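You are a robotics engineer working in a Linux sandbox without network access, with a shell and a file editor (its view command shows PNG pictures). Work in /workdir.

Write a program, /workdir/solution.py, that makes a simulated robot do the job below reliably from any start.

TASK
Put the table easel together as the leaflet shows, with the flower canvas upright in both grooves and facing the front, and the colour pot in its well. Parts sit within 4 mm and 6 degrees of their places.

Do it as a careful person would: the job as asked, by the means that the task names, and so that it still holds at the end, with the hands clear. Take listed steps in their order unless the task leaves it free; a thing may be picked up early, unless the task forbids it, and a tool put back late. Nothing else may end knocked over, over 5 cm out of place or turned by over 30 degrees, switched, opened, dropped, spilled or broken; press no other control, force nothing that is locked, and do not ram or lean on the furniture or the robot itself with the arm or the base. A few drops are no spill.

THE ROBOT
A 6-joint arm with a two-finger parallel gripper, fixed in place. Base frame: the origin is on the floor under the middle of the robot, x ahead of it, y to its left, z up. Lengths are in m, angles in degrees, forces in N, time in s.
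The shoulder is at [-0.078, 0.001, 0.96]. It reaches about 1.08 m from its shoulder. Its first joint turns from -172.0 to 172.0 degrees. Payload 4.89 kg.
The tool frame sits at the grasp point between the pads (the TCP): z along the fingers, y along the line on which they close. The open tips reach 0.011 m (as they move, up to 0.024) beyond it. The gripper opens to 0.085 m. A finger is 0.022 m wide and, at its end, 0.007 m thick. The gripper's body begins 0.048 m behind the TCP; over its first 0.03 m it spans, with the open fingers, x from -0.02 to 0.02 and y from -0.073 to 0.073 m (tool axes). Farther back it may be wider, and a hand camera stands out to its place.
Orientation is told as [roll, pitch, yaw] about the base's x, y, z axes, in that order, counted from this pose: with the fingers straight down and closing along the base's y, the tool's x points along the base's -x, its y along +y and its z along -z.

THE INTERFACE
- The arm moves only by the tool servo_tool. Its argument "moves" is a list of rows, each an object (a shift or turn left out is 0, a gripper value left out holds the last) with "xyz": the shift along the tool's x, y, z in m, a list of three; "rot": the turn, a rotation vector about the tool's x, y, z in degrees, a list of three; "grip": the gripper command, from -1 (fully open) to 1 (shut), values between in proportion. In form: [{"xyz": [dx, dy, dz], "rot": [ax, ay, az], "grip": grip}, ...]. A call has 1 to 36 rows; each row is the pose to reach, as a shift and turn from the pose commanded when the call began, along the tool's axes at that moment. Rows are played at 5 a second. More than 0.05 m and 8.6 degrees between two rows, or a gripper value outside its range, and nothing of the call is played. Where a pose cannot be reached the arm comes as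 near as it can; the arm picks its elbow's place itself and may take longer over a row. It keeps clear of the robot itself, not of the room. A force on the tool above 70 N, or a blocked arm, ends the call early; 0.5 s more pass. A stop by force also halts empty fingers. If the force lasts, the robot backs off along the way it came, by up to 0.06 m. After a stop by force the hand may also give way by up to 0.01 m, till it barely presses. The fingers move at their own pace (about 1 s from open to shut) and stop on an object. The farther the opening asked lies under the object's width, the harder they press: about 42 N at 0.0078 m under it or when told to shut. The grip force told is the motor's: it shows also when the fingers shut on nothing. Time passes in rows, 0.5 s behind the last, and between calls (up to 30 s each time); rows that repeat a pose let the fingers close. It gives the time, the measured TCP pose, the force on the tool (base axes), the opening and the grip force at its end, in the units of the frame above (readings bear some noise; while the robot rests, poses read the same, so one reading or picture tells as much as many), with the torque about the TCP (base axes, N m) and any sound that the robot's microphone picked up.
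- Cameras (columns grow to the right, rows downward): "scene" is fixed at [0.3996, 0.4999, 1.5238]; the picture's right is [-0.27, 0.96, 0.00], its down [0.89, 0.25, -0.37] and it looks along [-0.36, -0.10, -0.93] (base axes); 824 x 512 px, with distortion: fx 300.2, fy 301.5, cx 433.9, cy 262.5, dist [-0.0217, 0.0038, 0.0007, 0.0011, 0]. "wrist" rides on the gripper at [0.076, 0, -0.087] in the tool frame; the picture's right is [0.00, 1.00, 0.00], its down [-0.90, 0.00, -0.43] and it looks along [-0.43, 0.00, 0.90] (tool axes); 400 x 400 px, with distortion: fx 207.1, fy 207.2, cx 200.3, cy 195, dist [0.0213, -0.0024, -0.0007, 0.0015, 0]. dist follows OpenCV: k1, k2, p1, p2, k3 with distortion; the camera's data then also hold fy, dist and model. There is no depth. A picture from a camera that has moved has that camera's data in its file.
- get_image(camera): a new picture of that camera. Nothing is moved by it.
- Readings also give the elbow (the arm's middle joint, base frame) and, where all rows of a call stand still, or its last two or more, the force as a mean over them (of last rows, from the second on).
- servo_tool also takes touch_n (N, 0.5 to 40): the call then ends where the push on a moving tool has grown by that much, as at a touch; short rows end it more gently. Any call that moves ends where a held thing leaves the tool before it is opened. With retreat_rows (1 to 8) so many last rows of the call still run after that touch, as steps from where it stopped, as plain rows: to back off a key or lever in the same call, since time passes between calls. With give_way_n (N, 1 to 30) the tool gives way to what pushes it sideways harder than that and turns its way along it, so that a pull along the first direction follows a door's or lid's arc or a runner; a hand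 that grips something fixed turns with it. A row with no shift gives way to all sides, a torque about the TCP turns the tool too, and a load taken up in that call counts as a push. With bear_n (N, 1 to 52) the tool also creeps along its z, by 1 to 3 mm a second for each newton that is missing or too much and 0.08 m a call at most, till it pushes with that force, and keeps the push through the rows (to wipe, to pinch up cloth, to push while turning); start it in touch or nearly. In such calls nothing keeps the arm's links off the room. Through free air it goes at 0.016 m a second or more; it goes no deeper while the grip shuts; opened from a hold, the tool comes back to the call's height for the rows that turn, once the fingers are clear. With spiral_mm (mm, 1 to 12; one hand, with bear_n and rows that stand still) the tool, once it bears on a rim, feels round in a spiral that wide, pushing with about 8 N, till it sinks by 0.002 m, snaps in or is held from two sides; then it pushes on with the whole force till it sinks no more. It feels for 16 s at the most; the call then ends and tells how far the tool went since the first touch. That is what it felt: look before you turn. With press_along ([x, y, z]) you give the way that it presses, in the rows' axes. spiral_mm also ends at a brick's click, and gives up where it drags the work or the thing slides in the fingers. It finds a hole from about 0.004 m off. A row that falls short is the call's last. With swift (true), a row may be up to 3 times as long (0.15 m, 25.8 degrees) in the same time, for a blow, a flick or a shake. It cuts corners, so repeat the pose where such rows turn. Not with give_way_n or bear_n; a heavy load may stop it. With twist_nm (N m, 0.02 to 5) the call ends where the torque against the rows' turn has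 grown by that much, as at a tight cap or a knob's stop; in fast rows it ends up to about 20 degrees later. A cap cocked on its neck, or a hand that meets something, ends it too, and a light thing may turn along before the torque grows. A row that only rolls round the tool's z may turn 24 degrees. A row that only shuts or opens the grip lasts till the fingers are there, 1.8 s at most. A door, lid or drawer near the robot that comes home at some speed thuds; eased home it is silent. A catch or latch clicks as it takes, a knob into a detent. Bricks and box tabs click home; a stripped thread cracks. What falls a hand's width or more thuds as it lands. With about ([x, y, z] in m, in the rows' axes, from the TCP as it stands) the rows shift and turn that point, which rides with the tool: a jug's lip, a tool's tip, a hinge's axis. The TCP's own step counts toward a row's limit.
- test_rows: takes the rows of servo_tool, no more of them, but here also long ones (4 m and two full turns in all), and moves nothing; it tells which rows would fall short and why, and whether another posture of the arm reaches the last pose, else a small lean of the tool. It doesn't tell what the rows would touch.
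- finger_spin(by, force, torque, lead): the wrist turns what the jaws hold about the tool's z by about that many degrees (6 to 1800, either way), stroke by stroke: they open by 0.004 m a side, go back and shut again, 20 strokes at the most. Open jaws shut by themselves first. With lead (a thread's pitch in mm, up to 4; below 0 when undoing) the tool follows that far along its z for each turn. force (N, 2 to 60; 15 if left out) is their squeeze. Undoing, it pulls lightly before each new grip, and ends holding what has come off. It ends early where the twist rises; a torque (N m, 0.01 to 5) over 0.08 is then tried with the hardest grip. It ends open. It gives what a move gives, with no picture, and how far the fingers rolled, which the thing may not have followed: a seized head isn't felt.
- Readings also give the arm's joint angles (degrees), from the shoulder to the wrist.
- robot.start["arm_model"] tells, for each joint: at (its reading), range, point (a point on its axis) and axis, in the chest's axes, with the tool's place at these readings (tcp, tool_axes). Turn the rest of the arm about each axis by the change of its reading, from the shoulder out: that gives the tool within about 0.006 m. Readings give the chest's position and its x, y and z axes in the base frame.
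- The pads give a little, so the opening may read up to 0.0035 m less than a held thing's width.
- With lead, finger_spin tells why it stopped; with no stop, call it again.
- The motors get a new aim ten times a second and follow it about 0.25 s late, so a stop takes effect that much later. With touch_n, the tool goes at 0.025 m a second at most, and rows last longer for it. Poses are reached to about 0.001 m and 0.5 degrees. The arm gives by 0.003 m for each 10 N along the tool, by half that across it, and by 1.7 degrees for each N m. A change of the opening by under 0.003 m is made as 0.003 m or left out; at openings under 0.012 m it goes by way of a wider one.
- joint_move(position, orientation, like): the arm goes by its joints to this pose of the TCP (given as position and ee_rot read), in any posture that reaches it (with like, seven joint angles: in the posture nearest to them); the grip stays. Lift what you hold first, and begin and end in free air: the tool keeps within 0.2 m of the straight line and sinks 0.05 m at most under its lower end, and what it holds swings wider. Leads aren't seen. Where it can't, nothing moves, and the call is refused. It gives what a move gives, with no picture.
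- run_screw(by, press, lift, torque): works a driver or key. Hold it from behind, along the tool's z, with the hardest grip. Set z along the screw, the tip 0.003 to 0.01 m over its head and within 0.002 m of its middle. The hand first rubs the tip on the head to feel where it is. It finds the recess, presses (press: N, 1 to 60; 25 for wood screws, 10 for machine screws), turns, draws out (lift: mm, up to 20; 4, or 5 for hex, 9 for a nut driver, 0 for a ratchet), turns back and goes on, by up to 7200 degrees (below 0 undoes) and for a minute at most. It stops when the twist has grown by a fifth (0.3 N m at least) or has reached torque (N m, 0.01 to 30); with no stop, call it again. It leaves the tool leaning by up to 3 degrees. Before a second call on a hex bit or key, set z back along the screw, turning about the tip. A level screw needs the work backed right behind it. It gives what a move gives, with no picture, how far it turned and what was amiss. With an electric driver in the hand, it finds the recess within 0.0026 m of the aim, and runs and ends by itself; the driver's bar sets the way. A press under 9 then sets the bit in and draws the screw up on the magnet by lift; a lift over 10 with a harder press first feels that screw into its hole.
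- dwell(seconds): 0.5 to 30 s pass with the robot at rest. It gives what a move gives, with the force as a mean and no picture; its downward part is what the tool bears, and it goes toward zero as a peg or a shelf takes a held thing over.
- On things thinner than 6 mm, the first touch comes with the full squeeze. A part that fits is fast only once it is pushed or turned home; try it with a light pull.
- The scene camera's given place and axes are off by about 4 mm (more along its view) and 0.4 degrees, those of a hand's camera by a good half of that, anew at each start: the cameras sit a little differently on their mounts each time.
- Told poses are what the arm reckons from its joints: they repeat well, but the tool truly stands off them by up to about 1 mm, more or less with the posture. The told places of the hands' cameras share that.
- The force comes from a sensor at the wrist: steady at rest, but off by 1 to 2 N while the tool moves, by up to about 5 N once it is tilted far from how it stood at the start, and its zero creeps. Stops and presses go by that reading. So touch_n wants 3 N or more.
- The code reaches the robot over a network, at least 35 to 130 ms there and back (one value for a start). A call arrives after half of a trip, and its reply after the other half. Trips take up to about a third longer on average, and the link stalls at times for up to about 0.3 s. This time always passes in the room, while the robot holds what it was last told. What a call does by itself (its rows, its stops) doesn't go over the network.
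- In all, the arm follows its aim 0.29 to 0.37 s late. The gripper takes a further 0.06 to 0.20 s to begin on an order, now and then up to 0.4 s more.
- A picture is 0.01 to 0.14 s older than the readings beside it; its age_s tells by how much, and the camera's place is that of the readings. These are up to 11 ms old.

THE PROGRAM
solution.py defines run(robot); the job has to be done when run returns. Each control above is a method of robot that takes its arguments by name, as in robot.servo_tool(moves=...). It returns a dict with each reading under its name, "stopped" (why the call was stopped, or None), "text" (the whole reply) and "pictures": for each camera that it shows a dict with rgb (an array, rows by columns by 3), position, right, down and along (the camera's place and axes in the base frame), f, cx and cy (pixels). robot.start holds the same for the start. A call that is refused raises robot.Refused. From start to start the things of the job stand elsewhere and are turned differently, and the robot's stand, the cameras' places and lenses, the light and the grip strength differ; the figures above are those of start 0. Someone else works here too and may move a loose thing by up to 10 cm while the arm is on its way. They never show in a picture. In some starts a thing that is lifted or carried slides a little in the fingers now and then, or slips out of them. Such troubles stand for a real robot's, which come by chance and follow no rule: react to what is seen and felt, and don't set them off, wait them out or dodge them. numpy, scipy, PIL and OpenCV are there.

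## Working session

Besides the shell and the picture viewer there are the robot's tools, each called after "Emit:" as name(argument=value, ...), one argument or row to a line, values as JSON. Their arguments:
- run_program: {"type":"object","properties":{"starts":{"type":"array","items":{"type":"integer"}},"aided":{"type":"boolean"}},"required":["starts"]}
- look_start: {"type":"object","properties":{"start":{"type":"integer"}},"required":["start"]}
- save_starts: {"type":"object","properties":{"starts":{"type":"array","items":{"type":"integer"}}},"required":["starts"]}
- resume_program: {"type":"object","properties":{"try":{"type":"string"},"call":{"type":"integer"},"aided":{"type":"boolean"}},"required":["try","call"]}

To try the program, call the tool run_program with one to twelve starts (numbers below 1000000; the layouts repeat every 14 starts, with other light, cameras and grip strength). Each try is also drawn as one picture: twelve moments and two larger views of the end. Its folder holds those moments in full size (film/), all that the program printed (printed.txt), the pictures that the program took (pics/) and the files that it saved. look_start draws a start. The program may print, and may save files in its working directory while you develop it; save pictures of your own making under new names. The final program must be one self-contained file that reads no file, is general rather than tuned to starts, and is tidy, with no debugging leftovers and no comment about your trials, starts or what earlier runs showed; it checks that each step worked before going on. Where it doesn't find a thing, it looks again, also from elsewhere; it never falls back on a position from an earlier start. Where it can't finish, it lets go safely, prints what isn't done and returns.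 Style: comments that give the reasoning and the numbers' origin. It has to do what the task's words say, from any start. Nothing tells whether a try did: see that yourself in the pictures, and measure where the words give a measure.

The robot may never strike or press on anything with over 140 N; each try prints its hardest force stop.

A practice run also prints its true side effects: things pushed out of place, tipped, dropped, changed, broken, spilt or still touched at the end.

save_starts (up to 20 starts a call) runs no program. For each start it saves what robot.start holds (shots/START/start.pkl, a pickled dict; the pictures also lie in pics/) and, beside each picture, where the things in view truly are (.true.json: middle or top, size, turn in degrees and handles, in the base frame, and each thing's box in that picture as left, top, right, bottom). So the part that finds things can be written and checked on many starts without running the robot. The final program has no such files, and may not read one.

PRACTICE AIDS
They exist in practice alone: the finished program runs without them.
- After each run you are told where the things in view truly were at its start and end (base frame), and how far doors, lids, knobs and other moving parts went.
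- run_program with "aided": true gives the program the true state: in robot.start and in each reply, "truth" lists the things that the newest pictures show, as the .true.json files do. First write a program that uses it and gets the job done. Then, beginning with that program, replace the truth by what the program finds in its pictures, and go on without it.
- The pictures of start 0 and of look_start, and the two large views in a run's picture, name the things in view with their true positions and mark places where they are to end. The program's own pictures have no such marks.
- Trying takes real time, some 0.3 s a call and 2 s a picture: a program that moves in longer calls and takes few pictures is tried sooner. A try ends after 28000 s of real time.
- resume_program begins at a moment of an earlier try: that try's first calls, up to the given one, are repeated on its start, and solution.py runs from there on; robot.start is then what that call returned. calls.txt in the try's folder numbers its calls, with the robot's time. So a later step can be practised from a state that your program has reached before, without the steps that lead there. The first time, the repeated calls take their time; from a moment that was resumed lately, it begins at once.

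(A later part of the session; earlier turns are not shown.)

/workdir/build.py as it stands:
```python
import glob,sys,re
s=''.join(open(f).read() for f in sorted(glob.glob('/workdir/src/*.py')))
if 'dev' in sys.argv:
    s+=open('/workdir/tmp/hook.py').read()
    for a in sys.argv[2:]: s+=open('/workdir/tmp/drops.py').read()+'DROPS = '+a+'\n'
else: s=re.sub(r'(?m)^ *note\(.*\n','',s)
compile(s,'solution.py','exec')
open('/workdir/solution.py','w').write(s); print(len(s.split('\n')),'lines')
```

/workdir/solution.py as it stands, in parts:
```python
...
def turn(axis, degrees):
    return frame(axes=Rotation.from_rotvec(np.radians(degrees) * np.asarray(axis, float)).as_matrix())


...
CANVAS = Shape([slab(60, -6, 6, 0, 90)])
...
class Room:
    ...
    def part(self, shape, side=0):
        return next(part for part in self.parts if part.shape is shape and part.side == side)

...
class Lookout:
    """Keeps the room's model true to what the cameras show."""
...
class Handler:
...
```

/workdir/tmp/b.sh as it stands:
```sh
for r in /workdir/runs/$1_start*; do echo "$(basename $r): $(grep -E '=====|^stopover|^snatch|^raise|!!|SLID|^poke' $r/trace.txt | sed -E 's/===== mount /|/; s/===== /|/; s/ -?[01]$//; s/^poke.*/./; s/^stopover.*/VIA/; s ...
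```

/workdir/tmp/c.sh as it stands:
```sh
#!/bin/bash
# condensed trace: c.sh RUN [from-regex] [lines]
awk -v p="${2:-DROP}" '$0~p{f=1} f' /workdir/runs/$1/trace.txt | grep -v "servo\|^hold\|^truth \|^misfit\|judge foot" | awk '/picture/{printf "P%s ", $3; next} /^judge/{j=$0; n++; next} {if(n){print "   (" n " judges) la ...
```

```bash
cd /workdir && sed -n '/mount clamp bar/,$p' runs/041_start170/trace.txt | grep -v "^misfit\|judge foot" | cut -c1-230 | head -70
```

```text
===== mount clamp bar 0
   #5 servo t=343.8 n=23  p=[0.7538, 0.6329, 0.933] r=[-0.2, -15.1, 16.6] F=[-0.5, -0.1, -0.1] gap=0.0851  
   #6 picture 3
   #7 servo t=346.7 n=10  p=[0.7742, 0.6133, 0.9323] r=[0.0, -14.7, 66.7] F=[-0.4, 0.3, 0.2] gap=0.0851  
   #8 picture 4
judge clamp bar [95.6 97.8] [98.4 99.8] at [830.3 681.5 754.2] tilt 4.1 yaw 151.6
judge clamp bar [25.1 24.4] [25.6 26. ] at [785.1 642.8 752.1] tilt 7.1 yaw 95.4
   #9 servo t=351.1 n=14  p=[0.7532, 0.6774, 0.9167] r=[0.2, -30.0, 1.3] F=[0.1, -0.6, -1.0] gap=0.0851  
   #10 picture 5
   #11 servo t=355.6 n=17  p=[0.8206, 0.6055, 0.9161] r=[0.2, -29.7, 81.5] F=[-0.2, 0.0, -0.1] gap=0.0851  
   #12 picture 6
judge clamp bar [96.5 91.8] [99.1 99.6] at [829.9 680.8 755.2] tilt 4.4 yaw 151.7
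judge clamp bar [96.5 91.5] [99.1 99.6] at [829.9 680.8 755.2] tilt 4.5 yaw 151.7
stopover 20.01698949065684 25.809021731085227 29.79346373267034 -26
   #13 servo t=358.6 n=1 grip p=[0.8206, 0.6055, 0.916] r=[0.2, -29.7, 81.4] F=[-0.3, 0.2, 0.2] gap=0.0545  
   #14 servo t=361.9 n=13  p=[0.7866, 0.6708, 0.8266] r=[-23.6, 10.2, 145.7] F=[-0.2, -0.6, -0.4] gap=0.0545  
   #15 picture 7
judge clamp bar [98.1] [97.] at [829.9 682.5 754.7] tilt 4.5 yaw 151.9
judge clamp bar [74.2 94.2 97.4] [99.5 99.6 96.7] at [830.5 682.3 754. ] tilt 4.7 yaw 152.3
   #16 servo t=363.6 n=2  p=[0.7878, 0.6705, 0.8259] r=[-24.8, 9.1, 146.0] F=[-0.4, -0.2, -0.1] gap=0.0545  
   #17 servo t=367.1 n=14 {'touch_n': 5} p=[0.807, 0.6854, 0.776] r=[-24.7, 9.1, 146.0] F=[-0.2, -1.1, -0.2] gap=0.0545  
   #18 picture 8
judge clamp bar [98.7] [97.2] at [830.3 682.2 754.5] tilt 4.7 yaw 152.1
   #19 servo t=369.0 n=1 grip p=[0.8075, 0.6851, 0.7812] r=[-24.8, 9.3, 146.0] F=[-0.2, -2.4, 4.8] gap=0.0304  
   #20 picture 9
truth at [831.4 683.9 755.6] tilt 4.6 yaw 152.4
judge clamp bar [89.9] [96.8] at [16.9  1.5 30.3] tilt 159.2 yaw -178.7
truth2 at [831.4 682.7 756.1] tilt 10.8 yaw 150.9
   #21 servo t=370.3 n=7 {'touch_n': 10} p=[0.8076, 0.685, 0.7826] r=[-24.7, 9.2, 146.0] F=[0.0, -0.9, 1.1] gap=0.0292 stopped in row 3: the force on the tool changed by as much as was aske 
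!! Trouble: the clamp bar did not come up.
   #22 servo t=371.3 n=1 grip p=[0.8076, 0.685, 0.7826] r=[-24.7, 9.2, 146.0] F=[0.2, -0.9, 1.1] gap=0.0292  
   #23 servo t=373.4 n=7 {'touch_n': 10} p=[0.8071, 0.6854, 0.8071] r=[-24.7, 9.1, 146.0] F=[0.7, -0.5, -1.5] gap=0.0292  
   #24 servo t=386.3 n=14 {'touch_n': 6} p=[0.6256, 0.5526, 0.8136] r=[-26.6, 13.5, 113.3] F=[-0.6, -0.3, -1.2] gap=0.0292  
   #25 servo t=387.2 n=1 grip p=[0.6257, 0.5527, 0.8137] r=[-26.6, 13.5, 113.3] F=[-0.4, -0.3, -1.4] gap=0.0292  
   #26 servo t=393.2 n=36 {'touch_n': 3.5} p=[0.6259, 0.5526, 0.7856] r=[-26.6, 13.4, 113.3] F=[-0.2, 0.0, -0.3] gap=0.0292 stopped in row 27: the force on the tool changed by as much as was ask 
   #27 servo t=394.3 n=1 grip p=[0.6259, 0.5526, 0.7856] r=[-26.6, 13.4, 113.3] F=[-0.7, -0.1, -0.4] gap=0.0292  
   #28 servo t=395.8 n=1 grip p=[0.6259, 0.5525, 0.7856] r=[-26.6, 13.4, 113.3] F=[-0.5, -0.3, -0.2] gap=0.0536  
   #29 servo t=398.7 n=11 {'touch_n': 15} p=[0.5978, 0.553, 0.8333] r=[-26.6, 13.5, 113.3] F=[0.2, 0.0, -0.7] gap=0.0536  
   #30 servo t=402.9 n=17  p=[0.3868, 0.5594, 0.9876] r=[0.0, -45.2, 55.0] F=[0.8, -0.7, -0.3] gap=0.0536  
   #31 servo t=404.4 n=1 grip p=[0.3868, 0.5594, 0.9876] r=[0.0, -45.2, 55.0] F=[0.9, -0.7, -0.5] gap=0.0851  
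   #32 picture 10
   #33 servo t=408.9 n=18  p=[0.5072, 0.5613, 0.9873] r=[0.3, -45.0, 125.0] F=[-0.5, 0.0, 1.4] gap=0.0851  
   #34 picture 11
judge right post [90.3 93.4] [97.5 99. ] at [517.7 646.5 839.9] tilt 0.1 yaw -0.1
judge left post [94.  87.6] [100.   97.6] at [373.6 647.2 839.3] tilt 0.3 yaw -0.1
judge ledge [93. 89.] [99.5 99.9] at [445.1 622.6 794.8] tilt 0.4 yaw 0.0
judge canvas [76.9 85.9] [91.2 91.9] at [445.3 646.8 842.6] tilt 0.3 yaw -0.4
===== mount clamp bar 0
   #35 servo t=417.7 n=36  p=[0.6391, 0.5684, 0.9403] r=[-2.2, -13.3, -81.4] F=[-0.6, 0.9, 0.5] gap=0.0851  
   #36 servo t=418.8 n=2  p=[0.643, 0.569, 0.9389] r=[0.2, -14.8, -87.4] F=[-1.4, 0.4, 0.4] gap=0.0851  
   #37 picture 12
   #38 servo t=423.0 n=16  p=[0.6144, 0.5329, 0.9387] r=[0.2, -14.9, 2.2] F=[-0.1, -0.2, -0.4] gap=0.0851  
   #39 picture 13
   #40 servo t=427.0 n=15  p=[0.6436, 0.5036, 0.939] r=[-0.1, -15.0, 82.6] F=[-0.6, -0.1, 0.3] gap=0.0851  
   #41 picture 14
   #42 servo t=431.2 n=16  p=[0.6781, 0.5342, 0.939] r=[0.2, -14.8, 172.3] F=[-1.2, 1.0, 1.7] gap=0.0851  
   #43 picture 15
judge clamp bar [73.  98.8 97.8 91.8] [95.5 95.6 97.7 95.9] at [648.8 538.  758.7] tilt 0.0 yaw 118.9
judge clamp bar [73.  98.8 97.8 91.8] [95.5 95.5 97.7 96. ] at [648.8 538.  758.8] tilt 0.0 yaw 118.9
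judge clamp bar [32.6 43.5] [0.7 0. ] at [545.9 626.9 758.1] tilt 0.0 yaw 90.1
judge clamp bar [28.3 28.6 29.9 36.5] [0.  0.7 0.  0. ] at [545.4 626.3 760.7] tilt 0.8 yaw 89.9
judge clamp bar [46.7] [2.1] at [446.9 644.9 887.5] tilt 12.6 yaw -1.7
judge clamp bar [32.7 54.3 63.2 48.2] [93.3 98.2 95.9 95. ] at [651.3 540.2 751.9] tilt 67.1 yaw -61.2
judge clamp bar [32.7 53.  63.6 58.2] [93.5 98.1 95.9 94.9] at [651.3 540.1 751.6] tilt 67.6 yaw -61.2
judge clamp bar [57.4 63.1 54.3 69.2] [98.1 97.3 93.1 95.6] at [647.7 537.3 761.7] tilt 25.7 yaw -61.4
judge clamp bar [55.7 51.4 47.7 57.6] [95.5 96.8 95.  95.9] at [646.4 537.  752.2] tilt 66.9 yaw 118.6
judge clamp bar [54.7 69.1 26.2 55.5] [95.7 98.3 95.3 96.5] at [645.6 536.5 750.1] tilt 68.9 yaw 119.0
judge clamp bar [33.7 53.2 62.3 48.6] [96.3 96.7 96.2 95.8] at [651.5 540.  751.8] tilt 66.4 yaw 118.8
judge clamp bar [55.8 69.8 29.6 54.4] [96.3 99.3 96.  95.1] at [645.6 536.5 749.9] tilt 68.2 yaw -60.8
judge clamp bar [74.5 98.8 97.6 91.8] [97.  97.4 96.2 93.9] at [648.7 537.9 758.8] tilt 0.3 yaw -61.1
```

```bash
cd /workdir && cat > tmp/flip.py <<'EOF'


_face = Lookout.face_canvas
def _wrong_once(self, shots):
    _face(self, shots)
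    self.flips = getattr(self, "flips", 0) + 1
    canvas = self.room.part(CANVAS)
    if not getattr(self, "fooled", False):
        canvas.pose = canvas.pose @ turn(Z, 180)
Lookout.face_canvas = _wrong_once
_insert = Handler.insert
def _ins(self, part, put):
    _insert(self, part, put)
    if part.shape is CANVAS: self.lookout.fooled = True
Handler.insert = _ins
EOF
python3 build.py dev && cat tmp/flip.py >> solution.py
```

```text
2158 lines
```

Emit:
run_program(
  starts=[165,167],
)

```text
start 165: the program ran to its end; ended at 694 s after 295 calls; force stops 0; side effects: none; picture: runs/042_start165/film.png
truly, at the start (base frame, m): easel post middle [0.355, 0.627, 0.834], turned 0.0 degrees; post knob middle [0.263, 0.673, 0.763], turned 171.0 degrees; easel post middle [0.285, 0.627, 0.834], turned 0.0 degrees; post knob middle [0.318, 0.582, 0.763], turned -80.0 degrees; easel ledge middle [0.345, 0.443, 0.759], turned 0.0 degrees; flower canvas middle [0.785, 0.602, 0.794], turned -90.0 degrees; clamp bar middle [0.836, 0.449, 0.759], turned -32.0 degrees; sealed colour pot middle [0.555, 0.449, 0.769], turned 74.0 degrees
truly, at the end (base frame, m): easel post middle [0.617, 0.596, 0.84], turned -11.0 degrees; post knob middle [0.617, 0.596, 0.925], turned 173.0 degrees; easel post middle [0.473, 0.597, 0.84], turned -14.0 degrees; post knob middle [0.473, 0.596, 0.925], turned -94.0 degrees; easel ledge middle [0.544, 0.572, 0.795], turned 0.0 degrees; flower canvas middle [0.545, 0.596, 0.844], turned 0.0 degrees; clamp bar middle [0.546, 0.596, 0.893], turned 0.0 degrees; sealed colour pot middle [0.544, 0.555, 0.81], turned 135.0 degrees; easel foot middle [0.545, 0.589, 0.767], turned 0.0 degrees; easel work board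 middle [0.545, 0.537, 0.759], turned 0.0 degrees
The easel is together.

start 167: the program ran to its end; ended at 658 s after 287 calls; force stops 0; side effects: none; picture: runs/042_start167/film.png
truly, at the start (base frame, m): easel post middle [0.482, 0.617, 0.834], turned -45.0 degrees; post knob middle [0.313, 0.708, 0.754], turned -163.0 degrees; easel post middle [0.433, 0.666, 0.834], turned -45.0 degrees; post knob middle [0.578, 0.646, 0.754], turned -173.0 degrees; easel ledge middle [0.36, 0.464, 0.759], turned 124.0 degrees; flower canvas middle [0.769, 0.295, 0.794], turned -135.0 degrees; clamp bar middle [0.864, 0.27, 0.759], turned 53.0 degrees; sealed colour pot middle [0.489, 0.355, 0.769], turned -45.0 degrees
truly, at the end (base frame, m): easel post middle [0.646, 0.41, 0.84], turned -60.0 degrees; post knob middle [0.544, 0.512, 0.925], turned -163.0 degrees; easel post middle [0.544, 0.512, 0.84], turned -46.0 degrees; post knob middle [0.646, 0.41, 0.925], turned -174.0 degrees; easel ledge middle [0.578, 0.444, 0.795], turned -45.0 degrees; flower canvas middle [0.595, 0.461, 0.844], turned -45.0 degrees; clamp bar middle [0.595, 0.461, 0.893], turned -45.0 degrees; sealed colour pot middle [0.565, 0.433, 0.81], turned -30.0 degrees; easel foot middle [0.59, 0.456, 0.767], turned -45.0 degrees; easel work board middle [0.553, 0.419, 0.759], turned -45.0 degrees; painting shirt middle [0.757, 0.707, 0.776], its own corners (two of the hem, then the upper outer ends) [[0.704, 0.647, 0.745], [0.75, 0.704, 0.745], [0.862, 0.672, 0.745], [0.664, 0.722, 0.745]], the middle of its top edge [0.833, 0.75, 0.749], 21% lying open
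The easel is together.
```

```bash
cd /workdir && bash tmp/b.sh 042; bash tmp/c.sh 042_start165 "mount canvas" 22;  bash tmp/c.sh 042_start167 "mount canvas" 22
```

```text
042_start165: |right post.|left post.|ledge.|canvas.|canvas.|clamp bar.|right knob..|left knob..|colour potSLID0.10[-1.1 -0.1 0.6 0.8 -4. 0.7].....OK
042_start167: |right post.|left post.|ledge.|canvas.|canvas.|clamp bar.|right knob..|left knob..|colour pot.OK
===== mount canvas 0
P39 P40    (4 judges) last: judge clamp bar [89.2] [99.1] at [836.4 449.6 758.7] tilt 0.1 yaw 148.0
paint [np.float64(0.1287758346581876), 0.0]
direct 3.6281735127372103 14.978066740736045 15.054707997931178
P41 P42 P43    (4 judges) last: judge canvas [89.1] [91.4] at [10.4 -0.1 43.4] tilt 165.0 yaw -0.2
truth2 at [785.  602.3 793.8] tilt 0.1 yaw 89.9
P44 P45 poke [-0.  0.  0.] height -0.11772984620173066
P46 P47 P48 P49 P50 P51    (20 judges) last: judge canvas [82. 77.] [100. 100.] at [544.9 595.  850.8] tilt 0.4 yaw -0.4
===== mount canvas 0
P52 P53 P54 P55 P56 P57 P58    (144 judges) last: judge colour pot [77.7 75.8 78.6] [ 77.3 100.   98.8] at [555.  449.2 768.8] tilt 0.0 yaw 0.0
paint [np.float64(0.0), np.float64(0.13195548489666137)]
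direct 1.0019254521566812 0.2937403859239901 0.26508229941016254
P59 P60 P61    (5 judges) last: judge canvas [68.2] [75.8] at [-0.2  0.1 39.6] tilt 179.9 yaw -180.0
truth2 at [544.7 596.9 843.8] tilt 0.3 yaw 179.4
P62 P63 poke [-0.  0.  0.] height -0.1413050530708615
P64 P65    (8 judges) last: judge canvas [77.7 72.8] [90.8 90.6] at [544.9 596.4 841.9] tilt 0.3 yaw -0.3
===== mount clamp bar 0
P66 P67    (8 judges) last: judge clamp bar [52.3 66.4] [82.8 85.6] at [815.1 462.4 759.3] tilt 0.1 yaw 148.2
direct 0.6584593347024544 0.055911398619760945 0.13115896358421317
P68 P69 P70    (4 judges) last: judge clamp bar [76.2] [95.1] at [ 0.9  0.1 17.3] tilt 179.6 yaw 179.9
truth2 at [836.  449.7 759.1] tilt 0.3 yaw -31.8
P71 P72 poke [0. 0. 0.] height -0.005203031892442311
===== mount canvas 0
P39 P40    (2 judges) last: judge canvas [93.4 88.3] [ 91.1 100. ] at [768.2 295.6 793.6] tilt 0.1 yaw -134.9
paint [np.float64(0.17223105458399576), 0.0]
direct 0.3351965722554313 0.10255224072378552 0.2982123838890401
P41 P42 P43    (4 judges) last: judge canvas [93.6] [78.8] at [-0.4  0.2 39.3] tilt 179.8 yaw -179.9
truth2 at [768.4 295.7 793.7] tilt 0.5 yaw 44.8
P44 P45 poke [0. 0. 0.] height -0.25437524624249974
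P46 P47 P48 P49 P50 P51    (12 judges) last: judge canvas [94.8 91. ] [100. 100.] at [593.4 460.6 844.1] tilt 0.3 yaw -44.7
===== mount canvas 0
P52 P53 P54 P55 P56 P57 P58    (133 judges) last: judge colour pot [84.4 73.8 84.2 82.3] [ 98.  100.  100.   99.6] at [488.6 355.5 768.7] tilt 0.1 yaw -45.0
paint [0.0, np.float64(0.0)]
P59 paint [np.float64(0.2458929517753047), np.float64(0.0)]
direct 0.8158626937960709 0.37250758231700665 0.298966961551973
P60 P61 P62    (5 judges) last: judge canvas [63.2] [75.7] at [-0.4  0.2 39.2] tilt 179.9 yaw -179.9
truth2 at [593.7 461.5 845.1] tilt 0.3 yaw 135.3
P63 P64 poke [0. 0. 0.] height 1.6779992260105292
P65 P66    (4 judges) last: judge canvas [94.7 91.2] [90.8 91.9] at [594.5 461.7 843.8] tilt 0.1 yaw -44.6
===== mount clamp bar 0
P67 P68    (2 judges) last: judge clamp bar [98.1 97.6] [98.3 97.6] at [863.5 270.6 759.1] tilt 0.2 yaw 52.6
direct 0.37835584966280544 0.20740104197730386 0.2992044587059176
P69 P70 P71    (4 judges) last: judge clamp bar [95.4] [95.9] at [-0.2  0.4 16.3] tilt 179.7 yaw 180.0
truth2 at [863.1 271.2 759.4] tilt 0.1 yaw 52.5
```

```bash
cd /workdir && python3 build.py && python3 tmp/lint.py; awk 'length>120' solution.py; grep -n -i "note(\|start [0-9]\|trial\|debug\|TODO\|truth\|pickle" solution.py; cp -r src tmp/src_v7; cp solution.py tmp/solution_v7.py; sed -n 1,110p solution.py
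```

```text
2095 lines
unused def __post_init__
['open']
530:def best_trial(merit, doubt):
534:        trials = np.vstack([best, best + random.normal(size=(count, 6)) * doubt * narrowing])
535:        best = trials[np.argmax(merit(trials))]
549:    def merit(trials):
550:        support = sum(sight.support(sight.jacobian(pivot) @ trials.T) for sight in sights)
551:        return support - 0.01 * (((step + trials) / doubt) ** 2).sum(1)
553:    # Random trials first, as near edges would trap a plain descent.
557:        step += best_trial(merit, doubt * scale)
1208:            trials = merit(moved, turned)
1209:            better = trials > merits
1210:            middles[better], turns[better], merits[better] = moved[better], turned[better], trials[better]
1784:        slide = best_trial(likeness_after, doubt)
2040:            todo = [(self.correct, part) if part.seated else (self.mount, part) for part in room.parts
2042:            if not todo or tried[todo[0]] == MOUNTINGS:
2044:            tried[todo[0]] += 1
2045:            yield todo[0]
"""Puts the table easel together in the leaflet's order: posts, ledge, canvas, clamp bar, knobs, colour pot.

Every part has a solid model. Colour tells roughly where a part is; fitting the model's edges to
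pictures from the hand camera tells its pose to about half a millimetre. The same models keep the
hand clear of things. Each part is measured just before it is taken, watched while it is carried,
lowered into its seat by feel, and measured again on the easel before the next one is fetched.
A part that has been moved or has fallen is searched for and taken anew.

Lengths are in m unless a place says mm, angles in degrees, forces in N.
"""
import collections
import contextlib
import dataclasses
import functools
import itertools

import cv2
import numpy as np
from scipy import ndimage
from scipy.spatial.transform import Rotation

MM = 0.001
X, Y, Z = np.eye(3)


class Trouble(Exception):
    """A step did not work out; the caller may look again and retry."""


# ----------------------------------------------------------------------------
# Rigid frames, as 4 x 4 matrices
# ----------------------------------------------------------------------------

def frame(origin=(0, 0, 0), axes=np.eye(3)):
    pose = np.eye(4)
    pose[:3, :3], pose[:3, 3] = axes, origin
    return pose


def shift(x=0.0, y=0.0, z=0.0):
    return frame((x, y, z))


def turn(axis, degrees):
    return frame(axes=Rotation.from_rotvec(np.radians(degrees) * np.asarray(axis, float)).as_matrix())


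def twist(six):
    """A shift (m) and a rotation vector (rad) as a frame."""
    return frame(six[:3], Rotation.from_rotvec(six[3:]).as_matrix())


def untwist(pose):
    return np.r_[pose[:3, 3], Rotation.from_matrix(pose[:3, :3]).as_rotvec()]


def inverse(pose):
    return frame(-pose[:3, :3].T @ pose[:3, 3], pose[:3, :3].T)


def apply(pose, points):
    return np.asarray(points) @ pose[:3, :3].T + pose[:3, 3]


def unit(vectors):
    return vectors / np.maximum(np.linalg.norm(vectors, axis=-1, keepdims=True), 1e-12)


def heading(pose):
    """The direction of the frame's x axis seen from above, in degrees."""
    return np.degrees(np.arctan2(pose[1, 0], pose[0, 0]))


def angle(a, b):
    return np.degrees(np.arccos(np.clip(unit(a) @ unit(b), -1, 1)))


def apart(a, b):
    return np.linalg.norm(a[:3, 3] - b[:3, 3])


def line(a, b, step):
    """Evenly spaced frames from just after a up to b."""
    count, change = max(1, int(np.ceil(apart(a, b) / step))), untwist(inverse(a) @ b)
    return [a @ twist(change * k / count) for k in range(1, count + 1)]


def upended(pose, direction):
    """The frame swung the short way, about its origin, till its z points along direction."""
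    swing = Rotation.align_vectors([direction], [pose[:3, 2]])[0]
    return frame(pose[:3, 3], swing.as_matrix() @ pose[:3, :3])


# ----------------------------------------------------------------------------
# Solid models, which serve both to find things in pictures and to keep clear of them
# ----------------------------------------------------------------------------

class Shape:
    """A union of simple solids, given in mm.

    boxes:  (x0, x1, y0, y1, z0, z1)
    lathes: (x, y, outline), convex bodies turned about z; outline lists (radius, z) upward
    rims:   (x, y, z, radius), the mouths of holes
    """

    def __init__(self, boxes=(), lathes=(), rims=(), spacing=3.0):
        self.boxes = np.array(boxes, float).reshape(-1, 3, 2) * MM
        self.lathes = [(np.array([x, y, 0.0]) * MM, np.array(outline, float) * MM) for x, y, outline in lathes]
        self.rims = np.array(rims, float).reshape(-1, 4) * MM
        self.spacing = spacing * MM
```

Emit:
run_program(
  starts=[176,177,178,179,180,181,182,183,184,185,186,187],
)

```text
start 176: the program ran to its end; ended at 668 s after 263 calls; force stops 0; side effects: none; picture: runs/043_start176/film.png
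truly, at the start (base frame, m): easel post middle [0.355, 0.577, 0.834], turned 0.0 degrees; post knob middle [0.182, 0.561, 0.754], turned 11.0 degrees; easel post middle [0.285, 0.577, 0.834], turned 0.0 degrees; post knob middle [0.468, 0.664, 0.752], turned -178.0 degrees; easel ledge middle [0.373, 0.368, 0.759], turned -159.0 degrees; flower canvas middle [0.785, 0.552, 0.794], turned -90.0 degrees; clamp bar middle [0.848, 0.417, 0.759], turned 28.0 degrees; sealed colour pot middle [0.527, 0.404, 0.769], turned 36.0 degrees; easel work board middle [0.545, 0.487, 0.759], turned 0.0 degrees
truly, at the end (base frame, m): easel post middle [0.617, 0.547, 0.84], turned -15.0 degrees; post knob middle [0.617, 0.546, 0.925], turned 11.0 degrees; easel post middle [0.473, 0.547, 0.84], turned -15.0 degrees; post knob middle [0.473, 0.547, 0.925], turned -121.0 degrees; easel ledge middle [0.545, 0.523, 0.795], turned 0.0 degrees; flower canvas middle [0.545, 0.547, 0.844], turned 0.0 degrees; clamp bar middle [0.546, 0.547, 0.893], turned 0.0 degrees; sealed colour pot middle [0.545, 0.506, 0.81], turned 97.0 degrees; easel foot middle [0.545, 0.539, 0.767], turned 0.0 degrees; easel work board middle [0.545, 0.487, 0.759], turned 0.0 degrees; painting shirt middle [0.486, 0.835, 0.776], its own corners (two of the hem, then the upper outer ends) [[0.49, 0.756, 0.745], [0.482, 0.828, 0.745], [0.584, 0.884, 0.745], [0.409, 0.78, 0.745]], the middle of its top edge [0.509, 0.919, 0.749], 21% lying open; washing tub middle [0.495, 0.832, 0.782], turned 0.0 degrees
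The easel is together.

start 177: the program ran to its end; ended at 664 s after 284 calls; force stops 0; side effects: none; picture: runs/043_start177/film.png
truly, at the start (base frame, m): easel post middle [0.405, 0.627, 0.834], turned 0.0 degrees; post knob middle [0.267, 0.521, 0.763], turned -18.0 degrees; easel post middle [0.335, 0.627, 0.834], turned 0.0 degrees; post knob middle [0.487, 0.708, 0.752], turned 7.0 degrees; easel ledge middle [0.395, 0.443, 0.759], turned 0.0 degrees; flower canvas middle [0.835, 0.602, 0.794], turned -90.0 degrees; clamp bar middle [0.795, 0.447, 0.759], turned 0.0 degrees; sealed colour pot middle [0.595, 0.447, 0.769], turned 0.0 degrees
truly, at the end (base frame, m): easel post middle [0.667, 0.597, 0.84], turned 0.0 degrees; post knob middle [0.667, 0.597, 0.925], turned -3.0 degrees; easel post middle [0.523, 0.597, 0.84], turned 0.0 degrees; post knob middle [0.523, 0.597, 0.925], turned 71.0 degrees; easel ledge middle [0.595, 0.572, 0.795], turned 0.0 degrees; flower canvas middle [0.595, 0.597, 0.844], turned 0.0 degrees; clamp bar middle [0.596, 0.597, 0.893], turned 0.0 degrees; sealed colour pot middle [0.595, 0.556, 0.81], turned 60.0 degrees; easel foot middle [0.595, 0.589, 0.767], turned 0.0 degrees; easel work board middle [0.595, 0.537, 0.759], turned 0.0 degrees; painting shirt middle [0.536, 0.885, 0.776], its own corners (two of the hem, then the upper outer ends) [[0.54, 0.806, 0.745], [0.532, 0.878, 0.745], [0.634, 0.934, 0.745], [0.459, 0.83, 0.745]], the middle of its top edge [0.559, 0.969, 0.749], 21% lying open; washing tub middle [0.545, 0.882, 0.782], turned 0.0 degrees
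truly, parts that move: white kit box right front ear turns from 90 (shut) to 0 (open) degrees: -0 at the start, -0 to -0 on the way, -0 at the end; white kit box right side turns from 90 (shut) to 0 (open) degrees: 0 at the start, 0 to 0 on the way, 0 at the end; white kit box right back ear turns from 90 (shut) to 0 (open) degrees: 0 at the start, 0 to 0 on the way, 0 at the end; white kit box right lid wing turns from 90 (shut) to 0 (open) degrees: 0 at the start, 0 to 0 on the way, 0 at the end; white kit box back wall turns from 90 (shut) to 0 (open) degrees: -0 at the start, -0 to -0 on the way, -0 at the end
The easel is together.

start 178: the program ran to its end; ended at 738 s after 251 calls; force stops 0; side effects: none; picture: runs/043_start178/film.png
truly, at the start (base frame, m): easel post middle [0.355, 0.677, 0.834], turned 0.0 degrees; post knob middle [0.166, 0.644, 0.754], turned -109.0 degrees; easel post middle [0.285, 0.677, 0.834], turned 0.0 degrees; post knob middle [0.347, 0.575, 0.763], turned -155.0 degrees; easel ledge middle [0.345, 0.493, 0.759], turned 0.0 degrees; flower canvas middle [0.785, 0.652, 0.794], turned -90.0 degrees; clamp bar middle [0.841, 0.495, 0.759], turned 21.0 degrees; sealed colour pot middle [0.532, 0.503, 0.769], turned -77.0 degrees
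truly, at the end (base frame, m): easel post middle [0.617, 0.647, 0.84], turned 11.0 degrees; post knob middle [0.166, 0.644, 0.754], turned -109.0 degrees; easel post middle [0.473, 0.647, 0.84], turned -11.0 degrees; post knob middle [0.347, 0.575, 0.763], turned -155.0 degrees; easel ledge middle [0.546, 0.624, 0.795], turned 0.0 degrees; flower canvas middle [0.55, 0.56, 0.782], turned 0.0 degrees; clamp bar middle [0.841, 0.495, 0.759], turned 21.0 degrees; sealed colour pot middle [0.532, 0.503, 0.769], turned -77.0 degrees; easel foot middle [0.545, 0.639, 0.767], turned 0.0 degrees; easel work board middle [0.545, 0.587, 0.759], turned 0.0 degrees; painting shirt middle [0.486, 0.935, 0.776], its own corners (two of the hem, then the upper outer ends) [[0.49, 0.856, 0.745], [0.482, 0.928, 0.745], [0.584, 0.984, 0.745], [0.409, 0.88, 0.745]], the middle of its top edge [0.509, 1.019, 0.749], 21% lying open; washing tub middle [0.495, 0.932, 0.782], turned 0.0 degrees
Trouble: stopped in row 36: the held thing left the tool; the commanded pose is now the measured one.
Trouble: the canvas shows no flowers on either side.
Trouble: the canvas shows no flowers on either side.
Trouble: the canvas shows no flowers on either side.
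Trouble: the canvas shows no flowers on either side.
Trouble: the canvas shows no flowers on either side.
Not done: the easel lacks its canvas, clamp bar, right knob, left knob, colour pot.

start 179: the program ran to its end; ended at 537 s after 239 calls; force stops 0; side effects: none; picture: runs/043_start179/film.png
truly, at the start (base frame, m): easel post middle [0.355, 0.627, 0.834], turned 0.0 degrees; post knob middle [0.263, 0.673, 0.763], turned 171.0 degrees; easel post middle [0.285, 0.627, 0.834], turned 0.0 degrees; post knob middle [0.318, 0.582, 0.763], turned -80.0 degrees; easel ledge middle [0.345, 0.443, 0.759], turned 0.0 degrees; flower canvas middle [0.785, 0.602, 0.794], turned -90.0 degrees; clamp bar middle [0.836, 0.449, 0.759], turned -32.0 degrees; sealed colour pot middle [0.555, 0.449, 0.769], turned 74.0 degrees; easel work board middle [0.545, 0.537, 0.759], turned 0.0 degrees
truly, at the end (base frame, m): easel post middle [0.617, 0.597, 0.84], turned -30.0 degrees; post knob middle [0.473, 0.597, 0.925], turned 152.0 degrees; easel post middle [0.473, 0.597, 0.84], turned -15.0 degrees; post knob middle [0.617, 0.597, 0.925], turned -125.0 degrees; easel ledge middle [0.545, 0.573, 0.795], turned 0.0 degrees; flower canvas middle [0.544, 0.597, 0.844], turned 0.0 degrees; clamp bar middle [0.545, 0.597, 0.893], turned 0.0 degrees; sealed colour pot middle [0.544, 0.557, 0.81], turned 134.0 degrees; easel foot middle [0.545, 0.589, 0.767], turned 0.0 degrees; easel work board middle [0.545, 0.537, 0.759], turned 0.0 degrees; painting shirt middle [0.486, 0.885, 0.776], its own corners (two of the hem, then the upper outer ends) [[0.49, 0.806, 0.745], [0.482, 0.878, 0.745], [0.584, 0.934, 0.745], [0.409, 0.83, 0.745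]], the middle of its top edge [0.509, 0.969, 0.749], 21% lying open
The easel is together.

start 180: the program ran to its end; ended at 550 s after 239 calls; force stops 0; side effects: none; picture: runs/043_start180/film.png
truly, at the start (base frame, m): easel post middle [0.305, 0.627, 0.834], turned 0.0 degrees; post knob middle [0.213, 0.59, 0.763], turned 92.0 degrees; easel post middle [0.235, 0.627, 0.834], turned 0.0 degrees; post knob middle [0.499, 0.718, 0.754], turned 75.0 degrees; easel ledge middle [0.302, 0.401, 0.759], turned 16.0 degrees; flower canvas middle [0.735, 0.602, 0.794], turned -90.0 degrees; clamp bar middle [0.782, 0.469, 0.759], turned 11.0 degrees; sealed colour pot middle [0.495, 0.447, 0.769], turned 0.0 degrees
truly, at the end (base frame, m): easel post middle [0.423, 0.597, 0.84], turned -15.0 degrees; post knob middle [0.567, 0.597, 0.925], turned 92.0 degrees; easel post middle [0.567, 0.597, 0.84], turned -15.0 degrees; post knob middle [0.423, 0.596, 0.925], turned 46.0 degrees; easel ledge middle [0.495, 0.573, 0.795], turned 0.0 degrees; flower canvas middle [0.494, 0.597, 0.844], turned 0.0 degrees; clamp bar middle [0.496, 0.597, 0.893], turned 0.0 degrees; sealed colour pot middle [0.496, 0.557, 0.81], turned 60.0 degrees; easel foot middle [0.495, 0.589, 0.767], turned 0.0 degrees; easel work board middle [0.495, 0.537, 0.759], turned 0.0 degrees; painting shirt middle [0.436, 0.885, 0.776], its own corners (two of the hem, then the upper outer ends) [[0.44, 0.806, 0.745], [0.432, 0.878, 0.745], [0.534, 0.934, 0.745], [0.359, 0.83, 0.745]], the middle of its top edge [0.459, 0.969, 0.749], 21% lying open; washing tub middle [0.445, 0.882, 0.782], turned 0.0 degrees
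The easel is together.

start 181: the program ran to its end; ended at 574 s after 257 calls; force stops 0; side effects: none; picture: runs/043_start181/film.png
truly, at the start (base frame, m): easel post middle [0.482, 0.617, 0.834], turned -45.0 degrees; post knob middle [0.313, 0.708, 0.754], turned -163.0 degrees; easel post middle [0.433, 0.666, 0.834], turned -45.0 degrees; post knob middle [0.578, 0.646, 0.754], turned -173.0 degrees; easel ledge middle [0.36, 0.464, 0.759], turned 124.0 degrees; flower canvas middle [0.769, 0.295, 0.794], turned -135.0 degrees; clamp bar middle [0.864, 0.27, 0.759], turned 53.0 degrees; sealed colour pot middle [0.489, 0.355, 0.769], turned -45.0 degrees; easel work board middle [0.553, 0.419, 0.759], turned -45.0 degrees; easel foot middle [0.59, 0.456, 0.767], turned -45.0 degrees
truly, at the end (base frame, m): easel post middle [0.647, 0.41, 0.84], turned -59.0 degrees; post knob middle [0.647, 0.411, 0.925], turned 153.0 degrees; easel post middle [0.545, 0.512, 0.84], turned -45.0 degrees; post knob middle [0.545, 0.512, 0.925], turned 172.0 degrees; easel ledge middle [0.578, 0.445, 0.795], turned -45.0 degrees; flower canvas middle [0.596, 0.461, 0.844], turned -45.0 degrees; clamp bar middle [0.596, 0.462, 0.893], turned -45.0 degrees; sealed colour pot middle [0.566, 0.433, 0.81], turned -30.0 degrees; easel foot middle [0.59, 0.456, 0.767], turned -45.0 degrees; easel work board middle [0.553, 0.419, 0.759], turned -45.0 degrees; painting shirt middle [0.757, 0.707, 0.776], its own corners (two of the hem, then the upper outer ends) [[0.704, 0.647, 0.745], [0.75, 0.704, 0.745], [0.862, 0.672, 0.745], [0.664, 0.722, 0.745]], the middle of its top edge [0.833, 0.75, 0.749], 21% lying open; washing tub middle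 [0.762, 0.698, 0.782], turned -45.0 degrees
truly, parts that move: white kit box right side turns from 90 (shut) to 0 (open) degrees: 0 at the start, 0 to 0 on the way, 0 at the end; white kit box right front ear turns from 90 (shut) to 0 (open) degrees: -0 at the start, -0 to -0 on the way, -0 at the end; white kit box right back ear turns from 90 (shut) to 0 (open) degrees: 0 at the start, 0 to 0 on the way, 0 at the end; white kit box right lid wing turns from 90 (shut) to 0 (open) degrees: 0 at the start, 0 to 0 on the way, 0 at the end; white kit box back wall turns from 90 (shut) to 0 (open) degrees: -0 at the start, -0 to -0 on the way, -0 at the end
Trouble: the right post sits off its place, where the fingers can't get at it.
The easel is together.

start 182: the program ran to its end; ended at 579 s after 259 calls; force stops 0; side effects: none; picture: runs/043_start182/film.png
truly, at the start (base frame, m): easel post middle [0.355, 0.677, 0.834], turned 0.0 degrees; post knob middle [0.231, 0.562, 0.763], turned 74.0 degrees; easel post middle [0.285, 0.677, 0.834], turned 0.0 degrees; post knob middle [0.338, 0.644, 0.763], turned -180.0 degrees; easel ledge middle [0.345, 0.493, 0.759], turned 0.0 degrees; flower canvas middle [0.785, 0.652, 0.794], turned -90.0 degrees; clamp bar middle [0.797, 0.495, 0.759], turned 163.0 degrees; sealed colour pot middle [0.545, 0.497, 0.769], turned 0.0 degrees
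truly, at the end (base frame, m): easel post middle [0.617, 0.647, 0.84], turned -15.0 degrees; post knob middle [0.617, 0.647, 0.925], turned 74.0 degrees; easel post middle [0.473, 0.647, 0.84], turned -15.0 degrees; post knob middle [0.473, 0.647, 0.925], turned -179.0 degrees; easel ledge middle [0.545, 0.623, 0.795], turned 0.0 degrees; flower canvas middle [0.545, 0.647, 0.844], turned 0.0 degrees; clamp bar middle [0.545, 0.647, 0.893], turned -180.0 degrees; sealed colour pot middle [0.546, 0.606, 0.81], turned 60.0 degrees; easel foot middle [0.545, 0.639, 0.767], turned 0.0 degrees; easel work board middle [0.545, 0.587, 0.759], turned 0.0 degrees; painting shirt middle [0.486, 0.935, 0.776], its own corners (two of the hem, then the upper outer ends) [[0.49, 0.856, 0.745], [0.482, 0.928, 0.745], [0.584, 0.984, 0.745], [0.409, 0.88, 0.745]], the middle of its top edge [0.509, 1.019, 0.749], 21% lying open; washing tub middle [0.495, 0.932, 0.782], turned 0.0 degrees
truly, parts that move: white kit box right front ear turns from 90 (shut) to 0 (open) degrees: -0 at the start, -0 to -0 on the way, -0 at the end; white kit box right side turns from 90 (shut) to 0 (open) degrees: 0 at the start, 0 to 0 on the way, 0 at the end; white kit box right back ear turns from 90 (shut) to 0 (open) degrees: 0 at the start, 0 to 0 on the way, 0 at the end; white kit box right lid wing turns from 90 (shut) to 0 (open) degrees: 0 at the start, 0 to 0 on the way, 0 at the end; white kit box front wall turns from 90 (shut) to 0 (open) degrees: -0 at the start, -0 to -0 on the way, -0 at the end; white kit box inner wall turns from 90 (shut) to 0 (open) degrees: -0 at the start, -0 to -0 on the way, -0 at the end
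The easel is together.

start 183: the program ran to its end; ended at 621 s after 283 calls; force stops 0; side effects: none; picture: runs/043_start183/film.png
truly, at the start (base frame, m): easel post middle [0.305, 0.527, 0.834], turned 0.0 degrees; post knob middle [0.122, 0.365, 0.754], turned 95.0 degrees; easel post middle [0.235, 0.527, 0.834], turned 0.0 degrees; post knob middle [0.313, 0.616, 0.754], turned 66.0 degrees; easel ledge middle [0.254, 0.349, 0.759], turned 108.0 degrees; flower canvas middle [0.735, 0.502, 0.794], turned -90.0 degrees; clamp bar middle [0.761, 0.353, 0.759], turned -5.0 degrees; sealed colour pot middle [0.495, 0.347, 0.769], turned 0.0 degrees; easel foot middle [0.495, 0.489, 0.767], turned 0.0 degrees; easel work board middle [0.495, 0.437, 0.759], turned 0.0 degrees
truly, at the end (base frame, m): easel post middle [0.567, 0.497, 0.84], turned -34.0 degrees; post knob middle [0.567, 0.497, 0.925], turned 76.0 degrees; easel post middle [0.423, 0.497, 0.84], turned -11.0 degrees; post knob middle [0.423, 0.496, 0.925], turned 22.0 degrees; easel ledge middle [0.496, 0.472, 0.795], turned 0.0 degrees; flower canvas middle [0.494, 0.496, 0.844], turned 0.0 degrees; clamp bar middle [0.495, 0.496, 0.893], turned 0.0 degrees; sealed colour pot middle [0.495, 0.456, 0.81], turned 60.0 degrees; easel foot middle [0.495, 0.489, 0.767], turned 0.0 degrees; easel work board middle [0.495, 0.437, 0.759], turned 0.0 degrees; painting shirt middle [0.436, 0.785, 0.776], its own corners (two of the hem, then the upper outer ends) [[0.44, 0.706, 0.745], [0.432, 0.778, 0.745], [0.534, 0.834, 0.745], [0.359, 0.73, 0.745]], the middle of its top edge [0.459, 0.869, 0.749], 21% lying open; washing tub middle [0.445, 0.782, 0.782],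 turned 0.0 degrees
Trouble: found no free way for the hand.
The easel is together.

start 184: the program ran to its end; ended at 684 s after 294 calls; force stops 0; side effects: none; picture: runs/043_start184/film.png
truly, at the start (base frame, m): easel post middle [0.255, 0.677, 0.834], turned 0.0 degrees; post knob middle [0.152, 0.73, 0.763], turned 147.0 degrees; easel post middle [0.185, 0.677, 0.834], turned 0.0 degrees; post knob middle [0.289, 0.76, 0.752], turned 174.0 degrees; easel ledge middle [0.245, 0.493, 0.759], turned 0.0 degrees; flower canvas middle [0.685, 0.652, 0.794], turned -90.0 degrees; clamp bar middle [0.785, 0.643, 0.757], turned 116.0 degrees; sealed colour pot middle [0.425, 0.482, 0.769], turned -77.0 degrees
truly, at the end (base frame, m): easel post middle [0.517, 0.647, 0.84], turned -15.0 degrees; post knob middle [0.517, 0.647, 0.925], turned 148.0 degrees; easel post middle [0.373, 0.647, 0.84], turned -14.0 degrees; post knob middle [0.373, 0.647, 0.925], turned 127.0 degrees; easel ledge middle [0.445, 0.623, 0.795], turned 0.0 degrees; flower canvas middle [0.446, 0.648, 0.844], turned 0.0 degrees; clamp bar middle [0.446, 0.647, 0.893], turned 180.0 degrees; sealed colour pot middle [0.446, 0.607, 0.81], turned -32.0 degrees; easel foot middle [0.445, 0.639, 0.767], turned 0.0 degrees; easel work board middle [0.445, 0.587, 0.759], turned 0.0 degrees; painting shirt middle [0.386, 0.935, 0.776], its own corners (two of the hem, then the upper outer ends) [[0.39, 0.856, 0.745], [0.382, 0.928, 0.745], [0.484, 0.984, 0.745], [0.309, 0.88, 0.745]], the middle of its top edge [0.409, 1.019, 0.749], 21% lying open
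The easel is together.

start 185: the program ran to its end; ended at 582 s after 261 calls; force stops 0; side effects: none; picture: runs/043_start185/film.png
truly, at the start (base frame, m): easel post middle [0.255, 0.727, 0.834], turned 0.0 degrees; post knob middle [0.133, 0.759, 0.763], turned -151.0 degrees; easel post middle [0.185, 0.727, 0.834], turned 0.0 degrees; post knob middle [0.254, 0.652, 0.763], turned 119.0 degrees; easel ledge middle [0.183, 0.545, 0.759], turned 171.0 degrees; flower canvas middle [0.685, 0.702, 0.794], turned -90.0 degrees; clamp bar middle [0.757, 0.584, 0.759], turned -113.0 degrees; sealed colour pot middle [0.465, 0.548, 0.769], turned 171.0 degrees
truly, at the end (base frame, m): easel post middle [0.517, 0.697, 0.84], turned -30.0 degrees; post knob middle [0.373, 0.696, 0.925], turned 127.0 degrees; easel post middle [0.373, 0.697, 0.84], turned -15.0 degrees; post knob middle [0.517, 0.697, 0.925], turned 104.0 degrees; easel ledge middle [0.444, 0.672, 0.795], turned 0.0 degrees; flower canvas middle [0.445, 0.697, 0.844], turned 0.0 degrees; clamp bar middle [0.445, 0.697, 0.893], turned 180.0 degrees; sealed colour pot middle [0.444, 0.656, 0.81], turned -151.0 degrees; easel foot middle [0.445, 0.689, 0.767], turned 0.0 degrees; easel work board middle [0.445, 0.637, 0.759], turned 0.0 degrees; painting shirt middle [0.386, 0.985, 0.776], its own corners (two of the hem, then the upper outer ends) [[0.39, 0.906, 0.745], [0.382, 0.978, 0.745], [0.484, 1.034, 0.745], [0.309, 0.93, 0.745]], the middle of its top edge [0.409, 1.069, 0.749], 21% lying open
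truly, parts that move: white kit box right front ear turns from 90 (shut) to 0 (open) degrees: -0 at the start, -0 to -0 on the way, -0 at the end; white kit box right back ear turns from 90 (shut) to 0 (open) degrees: 0 at the start, 0 to 0 on the way, 0 at the end; white kit box right lid wing turns from 90 (shut) to 0 (open) degrees: 0 at the start, 0 to 0 on the way, 0 at the end; white kit box right side turns from 90 (shut) to 0 (open) degrees: 0 at the start, 0 to 0 on the way, 0 at the end; white kit box inner wall turns from 90 (shut) to 0 (open) degrees: -0 at the start, -0 to -0 on the way, -0 at the end; white kit box front wall turns from 90 (shut) to 0 (open) degrees: -0 at the start, -0 to -0 on the way, -0 at the end
The easel is together.

start 186: the program ran to its end; ended at 638 s after 266 calls; force stops 0; side effects: none; picture: runs/043_start186/film.png
truly, at the start (base frame, m): easel post middle [0.355, 0.627, 0.834], turned 0.0 degrees; post knob middle [0.159, 0.649, 0.754], turned 74.0 degrees; easel post middle [0.285, 0.627, 0.834], turned 0.0 degrees; post knob middle [0.327, 0.521, 0.763], turned 151.0 degrees; easel ledge middle [0.345, 0.443, 0.759], turned 0.0 degrees; flower canvas middle [0.785, 0.602, 0.794], turned -90.0 degrees; clamp bar middle [0.798, 0.447, 0.759], turned -33.0 degrees; sealed colour pot middle [0.545, 0.447, 0.769], turned 0.0 degrees
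truly, at the end (base frame, m): easel post middle [0.617, 0.597, 0.84], turned -20.0 degrees; post knob middle [0.473, 0.597, 0.925], turned 44.0 degrees; easel post middle [0.473, 0.597, 0.84], turned -15.0 degrees; post knob middle [0.617, 0.597, 0.925], turned 136.0 degrees; easel ledge middle [0.545, 0.573, 0.795], turned 0.0 degrees; flower canvas middle [0.544, 0.597, 0.844], turned 0.0 degrees; clamp bar middle [0.546, 0.597, 0.893], turned -1.0 degrees; sealed colour pot middle [0.545, 0.556, 0.81], turned 60.0 degrees; easel foot middle [0.545, 0.589, 0.767], turned 0.0 degrees; easel work board middle [0.545, 0.537, 0.759], turned 0.0 degrees; painting shirt middle [0.486, 0.885, 0.776], its own corners (two of the hem, then the upper outer ends) [[0.49, 0.806, 0.745], [0.482, 0.878, 0.745], [0.584, 0.934, 0.745], [0.409, 0.83, 0.745]], the middle of its top edge [0.509, 0.969, 0.749], 21% lying open; washing tub middle [0.495, 0.882, 0.782], turned 0.0 degrees
truly, parts that move: white kit box right front ear turns from 90 (shut) to 0 (open) degrees: -0 at the start, -0 to -0 on the way, -0 at the end; white kit box right side turns from 90 (shut) to 0 (open) degrees: 0 at the start, 0 to 0 on the way, 0 at the end; white kit box right back ear turns from 90 (shut) to 0 (open) degrees: 0 at the start, 0 to 0 on the way, 0 at the end; white kit box right lid wing turns from 90 (shut) to 0 (open) degrees: 0 at the start, 0 to 0 on the way, 0 at the end; white kit box inner wall turns from 90 (shut) to 0 (open) degrees: -0 at the start, -0 to -0 on the way, -0 at the end
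Trouble: the fingers met something on their way to the clamp bar.
The easel is together.

start 187: the program ran to its end; ended at 606 s after 269 calls; force stops 0; side effects: none; picture: runs/043_start187/film.png
truly, at the start (base frame, m): easel post middle [0.255, 0.577, 0.834], turned 0.0 degrees; post knob middle [0.068, 0.627, 0.754], turned 132.0 degrees; easel post middle [0.185, 0.577, 0.834], turned 0.0 degrees; post knob middle [0.295, 0.499, 0.763], turned 2.0 degrees; easel ledge middle [0.216, 0.39, 0.759], turned -153.0 degrees; flower canvas middle [0.685, 0.552, 0.794], turned -90.0 degrees; clamp bar middle [0.746, 0.393, 0.759], turned -45.0 degrees; sealed colour pot middle [0.445, 0.397, 0.769], turned 0.0 degrees
truly, at the end (base frame, m): easel post middle [0.517, 0.547, 0.84], turned -11.0 degrees; post knob middle [0.373, 0.546, 0.925], turned 45.0 degrees; easel post middle [0.373, 0.546, 0.84], turned -2.0 degrees; post knob middle [0.517, 0.547, 0.925], turned 98.0 degrees; easel ledge middle [0.446, 0.522, 0.795], turned 0.0 degrees; flower canvas middle [0.445, 0.546, 0.844], turned 0.0 degrees; clamp bar middle [0.446, 0.546, 0.893], turned 0.0 degrees; sealed colour pot middle [0.446, 0.505, 0.81], turned 61.0 degrees; easel foot middle [0.445, 0.539, 0.767], turned 0.0 degrees; easel work board middle [0.445, 0.487, 0.759], turned 0.0 degrees; painting shirt middle [0.386, 0.835, 0.776], its own corners (two of the hem, then the upper outer ends) [[0.39, 0.756, 0.745], [0.382, 0.828, 0.745], [0.484, 0.884, 0.745], [0.309, 0.78, 0.745]], the middle of its top edge [0.409, 0.919, 0.749], 21% lying open; washing tub middle [0.395, 0.832, 0.782], turned 0.0 degrees; easel leaflet middle [0.788, 0.774, 0.873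], turned 1.0 degrees
truly, parts that move: white kit box right front ear turns from 90 (shut) to 0 (open) degrees: -0 at the start, -0 to -0 on the way, -0 at the end; white kit box right back ear turns from 90 (shut) to 0 (open) degrees: 0 at the start, 0 to 0 on the way, 0 at the end; white kit box right lid wing turns from 90 (shut) to 0 (open) degrees: 0 at the start, 0 to 0 on the way, 0 at the end; white kit box right side turns from 90 (shut) to 0 (open) degrees: 0 at the start, 0 to 0 on the way, 0 at the end; white kit box front wall turns from 90 (shut) to 0 (open) degrees: -0 at the start, -0 to -0 on the way, -0 at the end
The easel is together.
```

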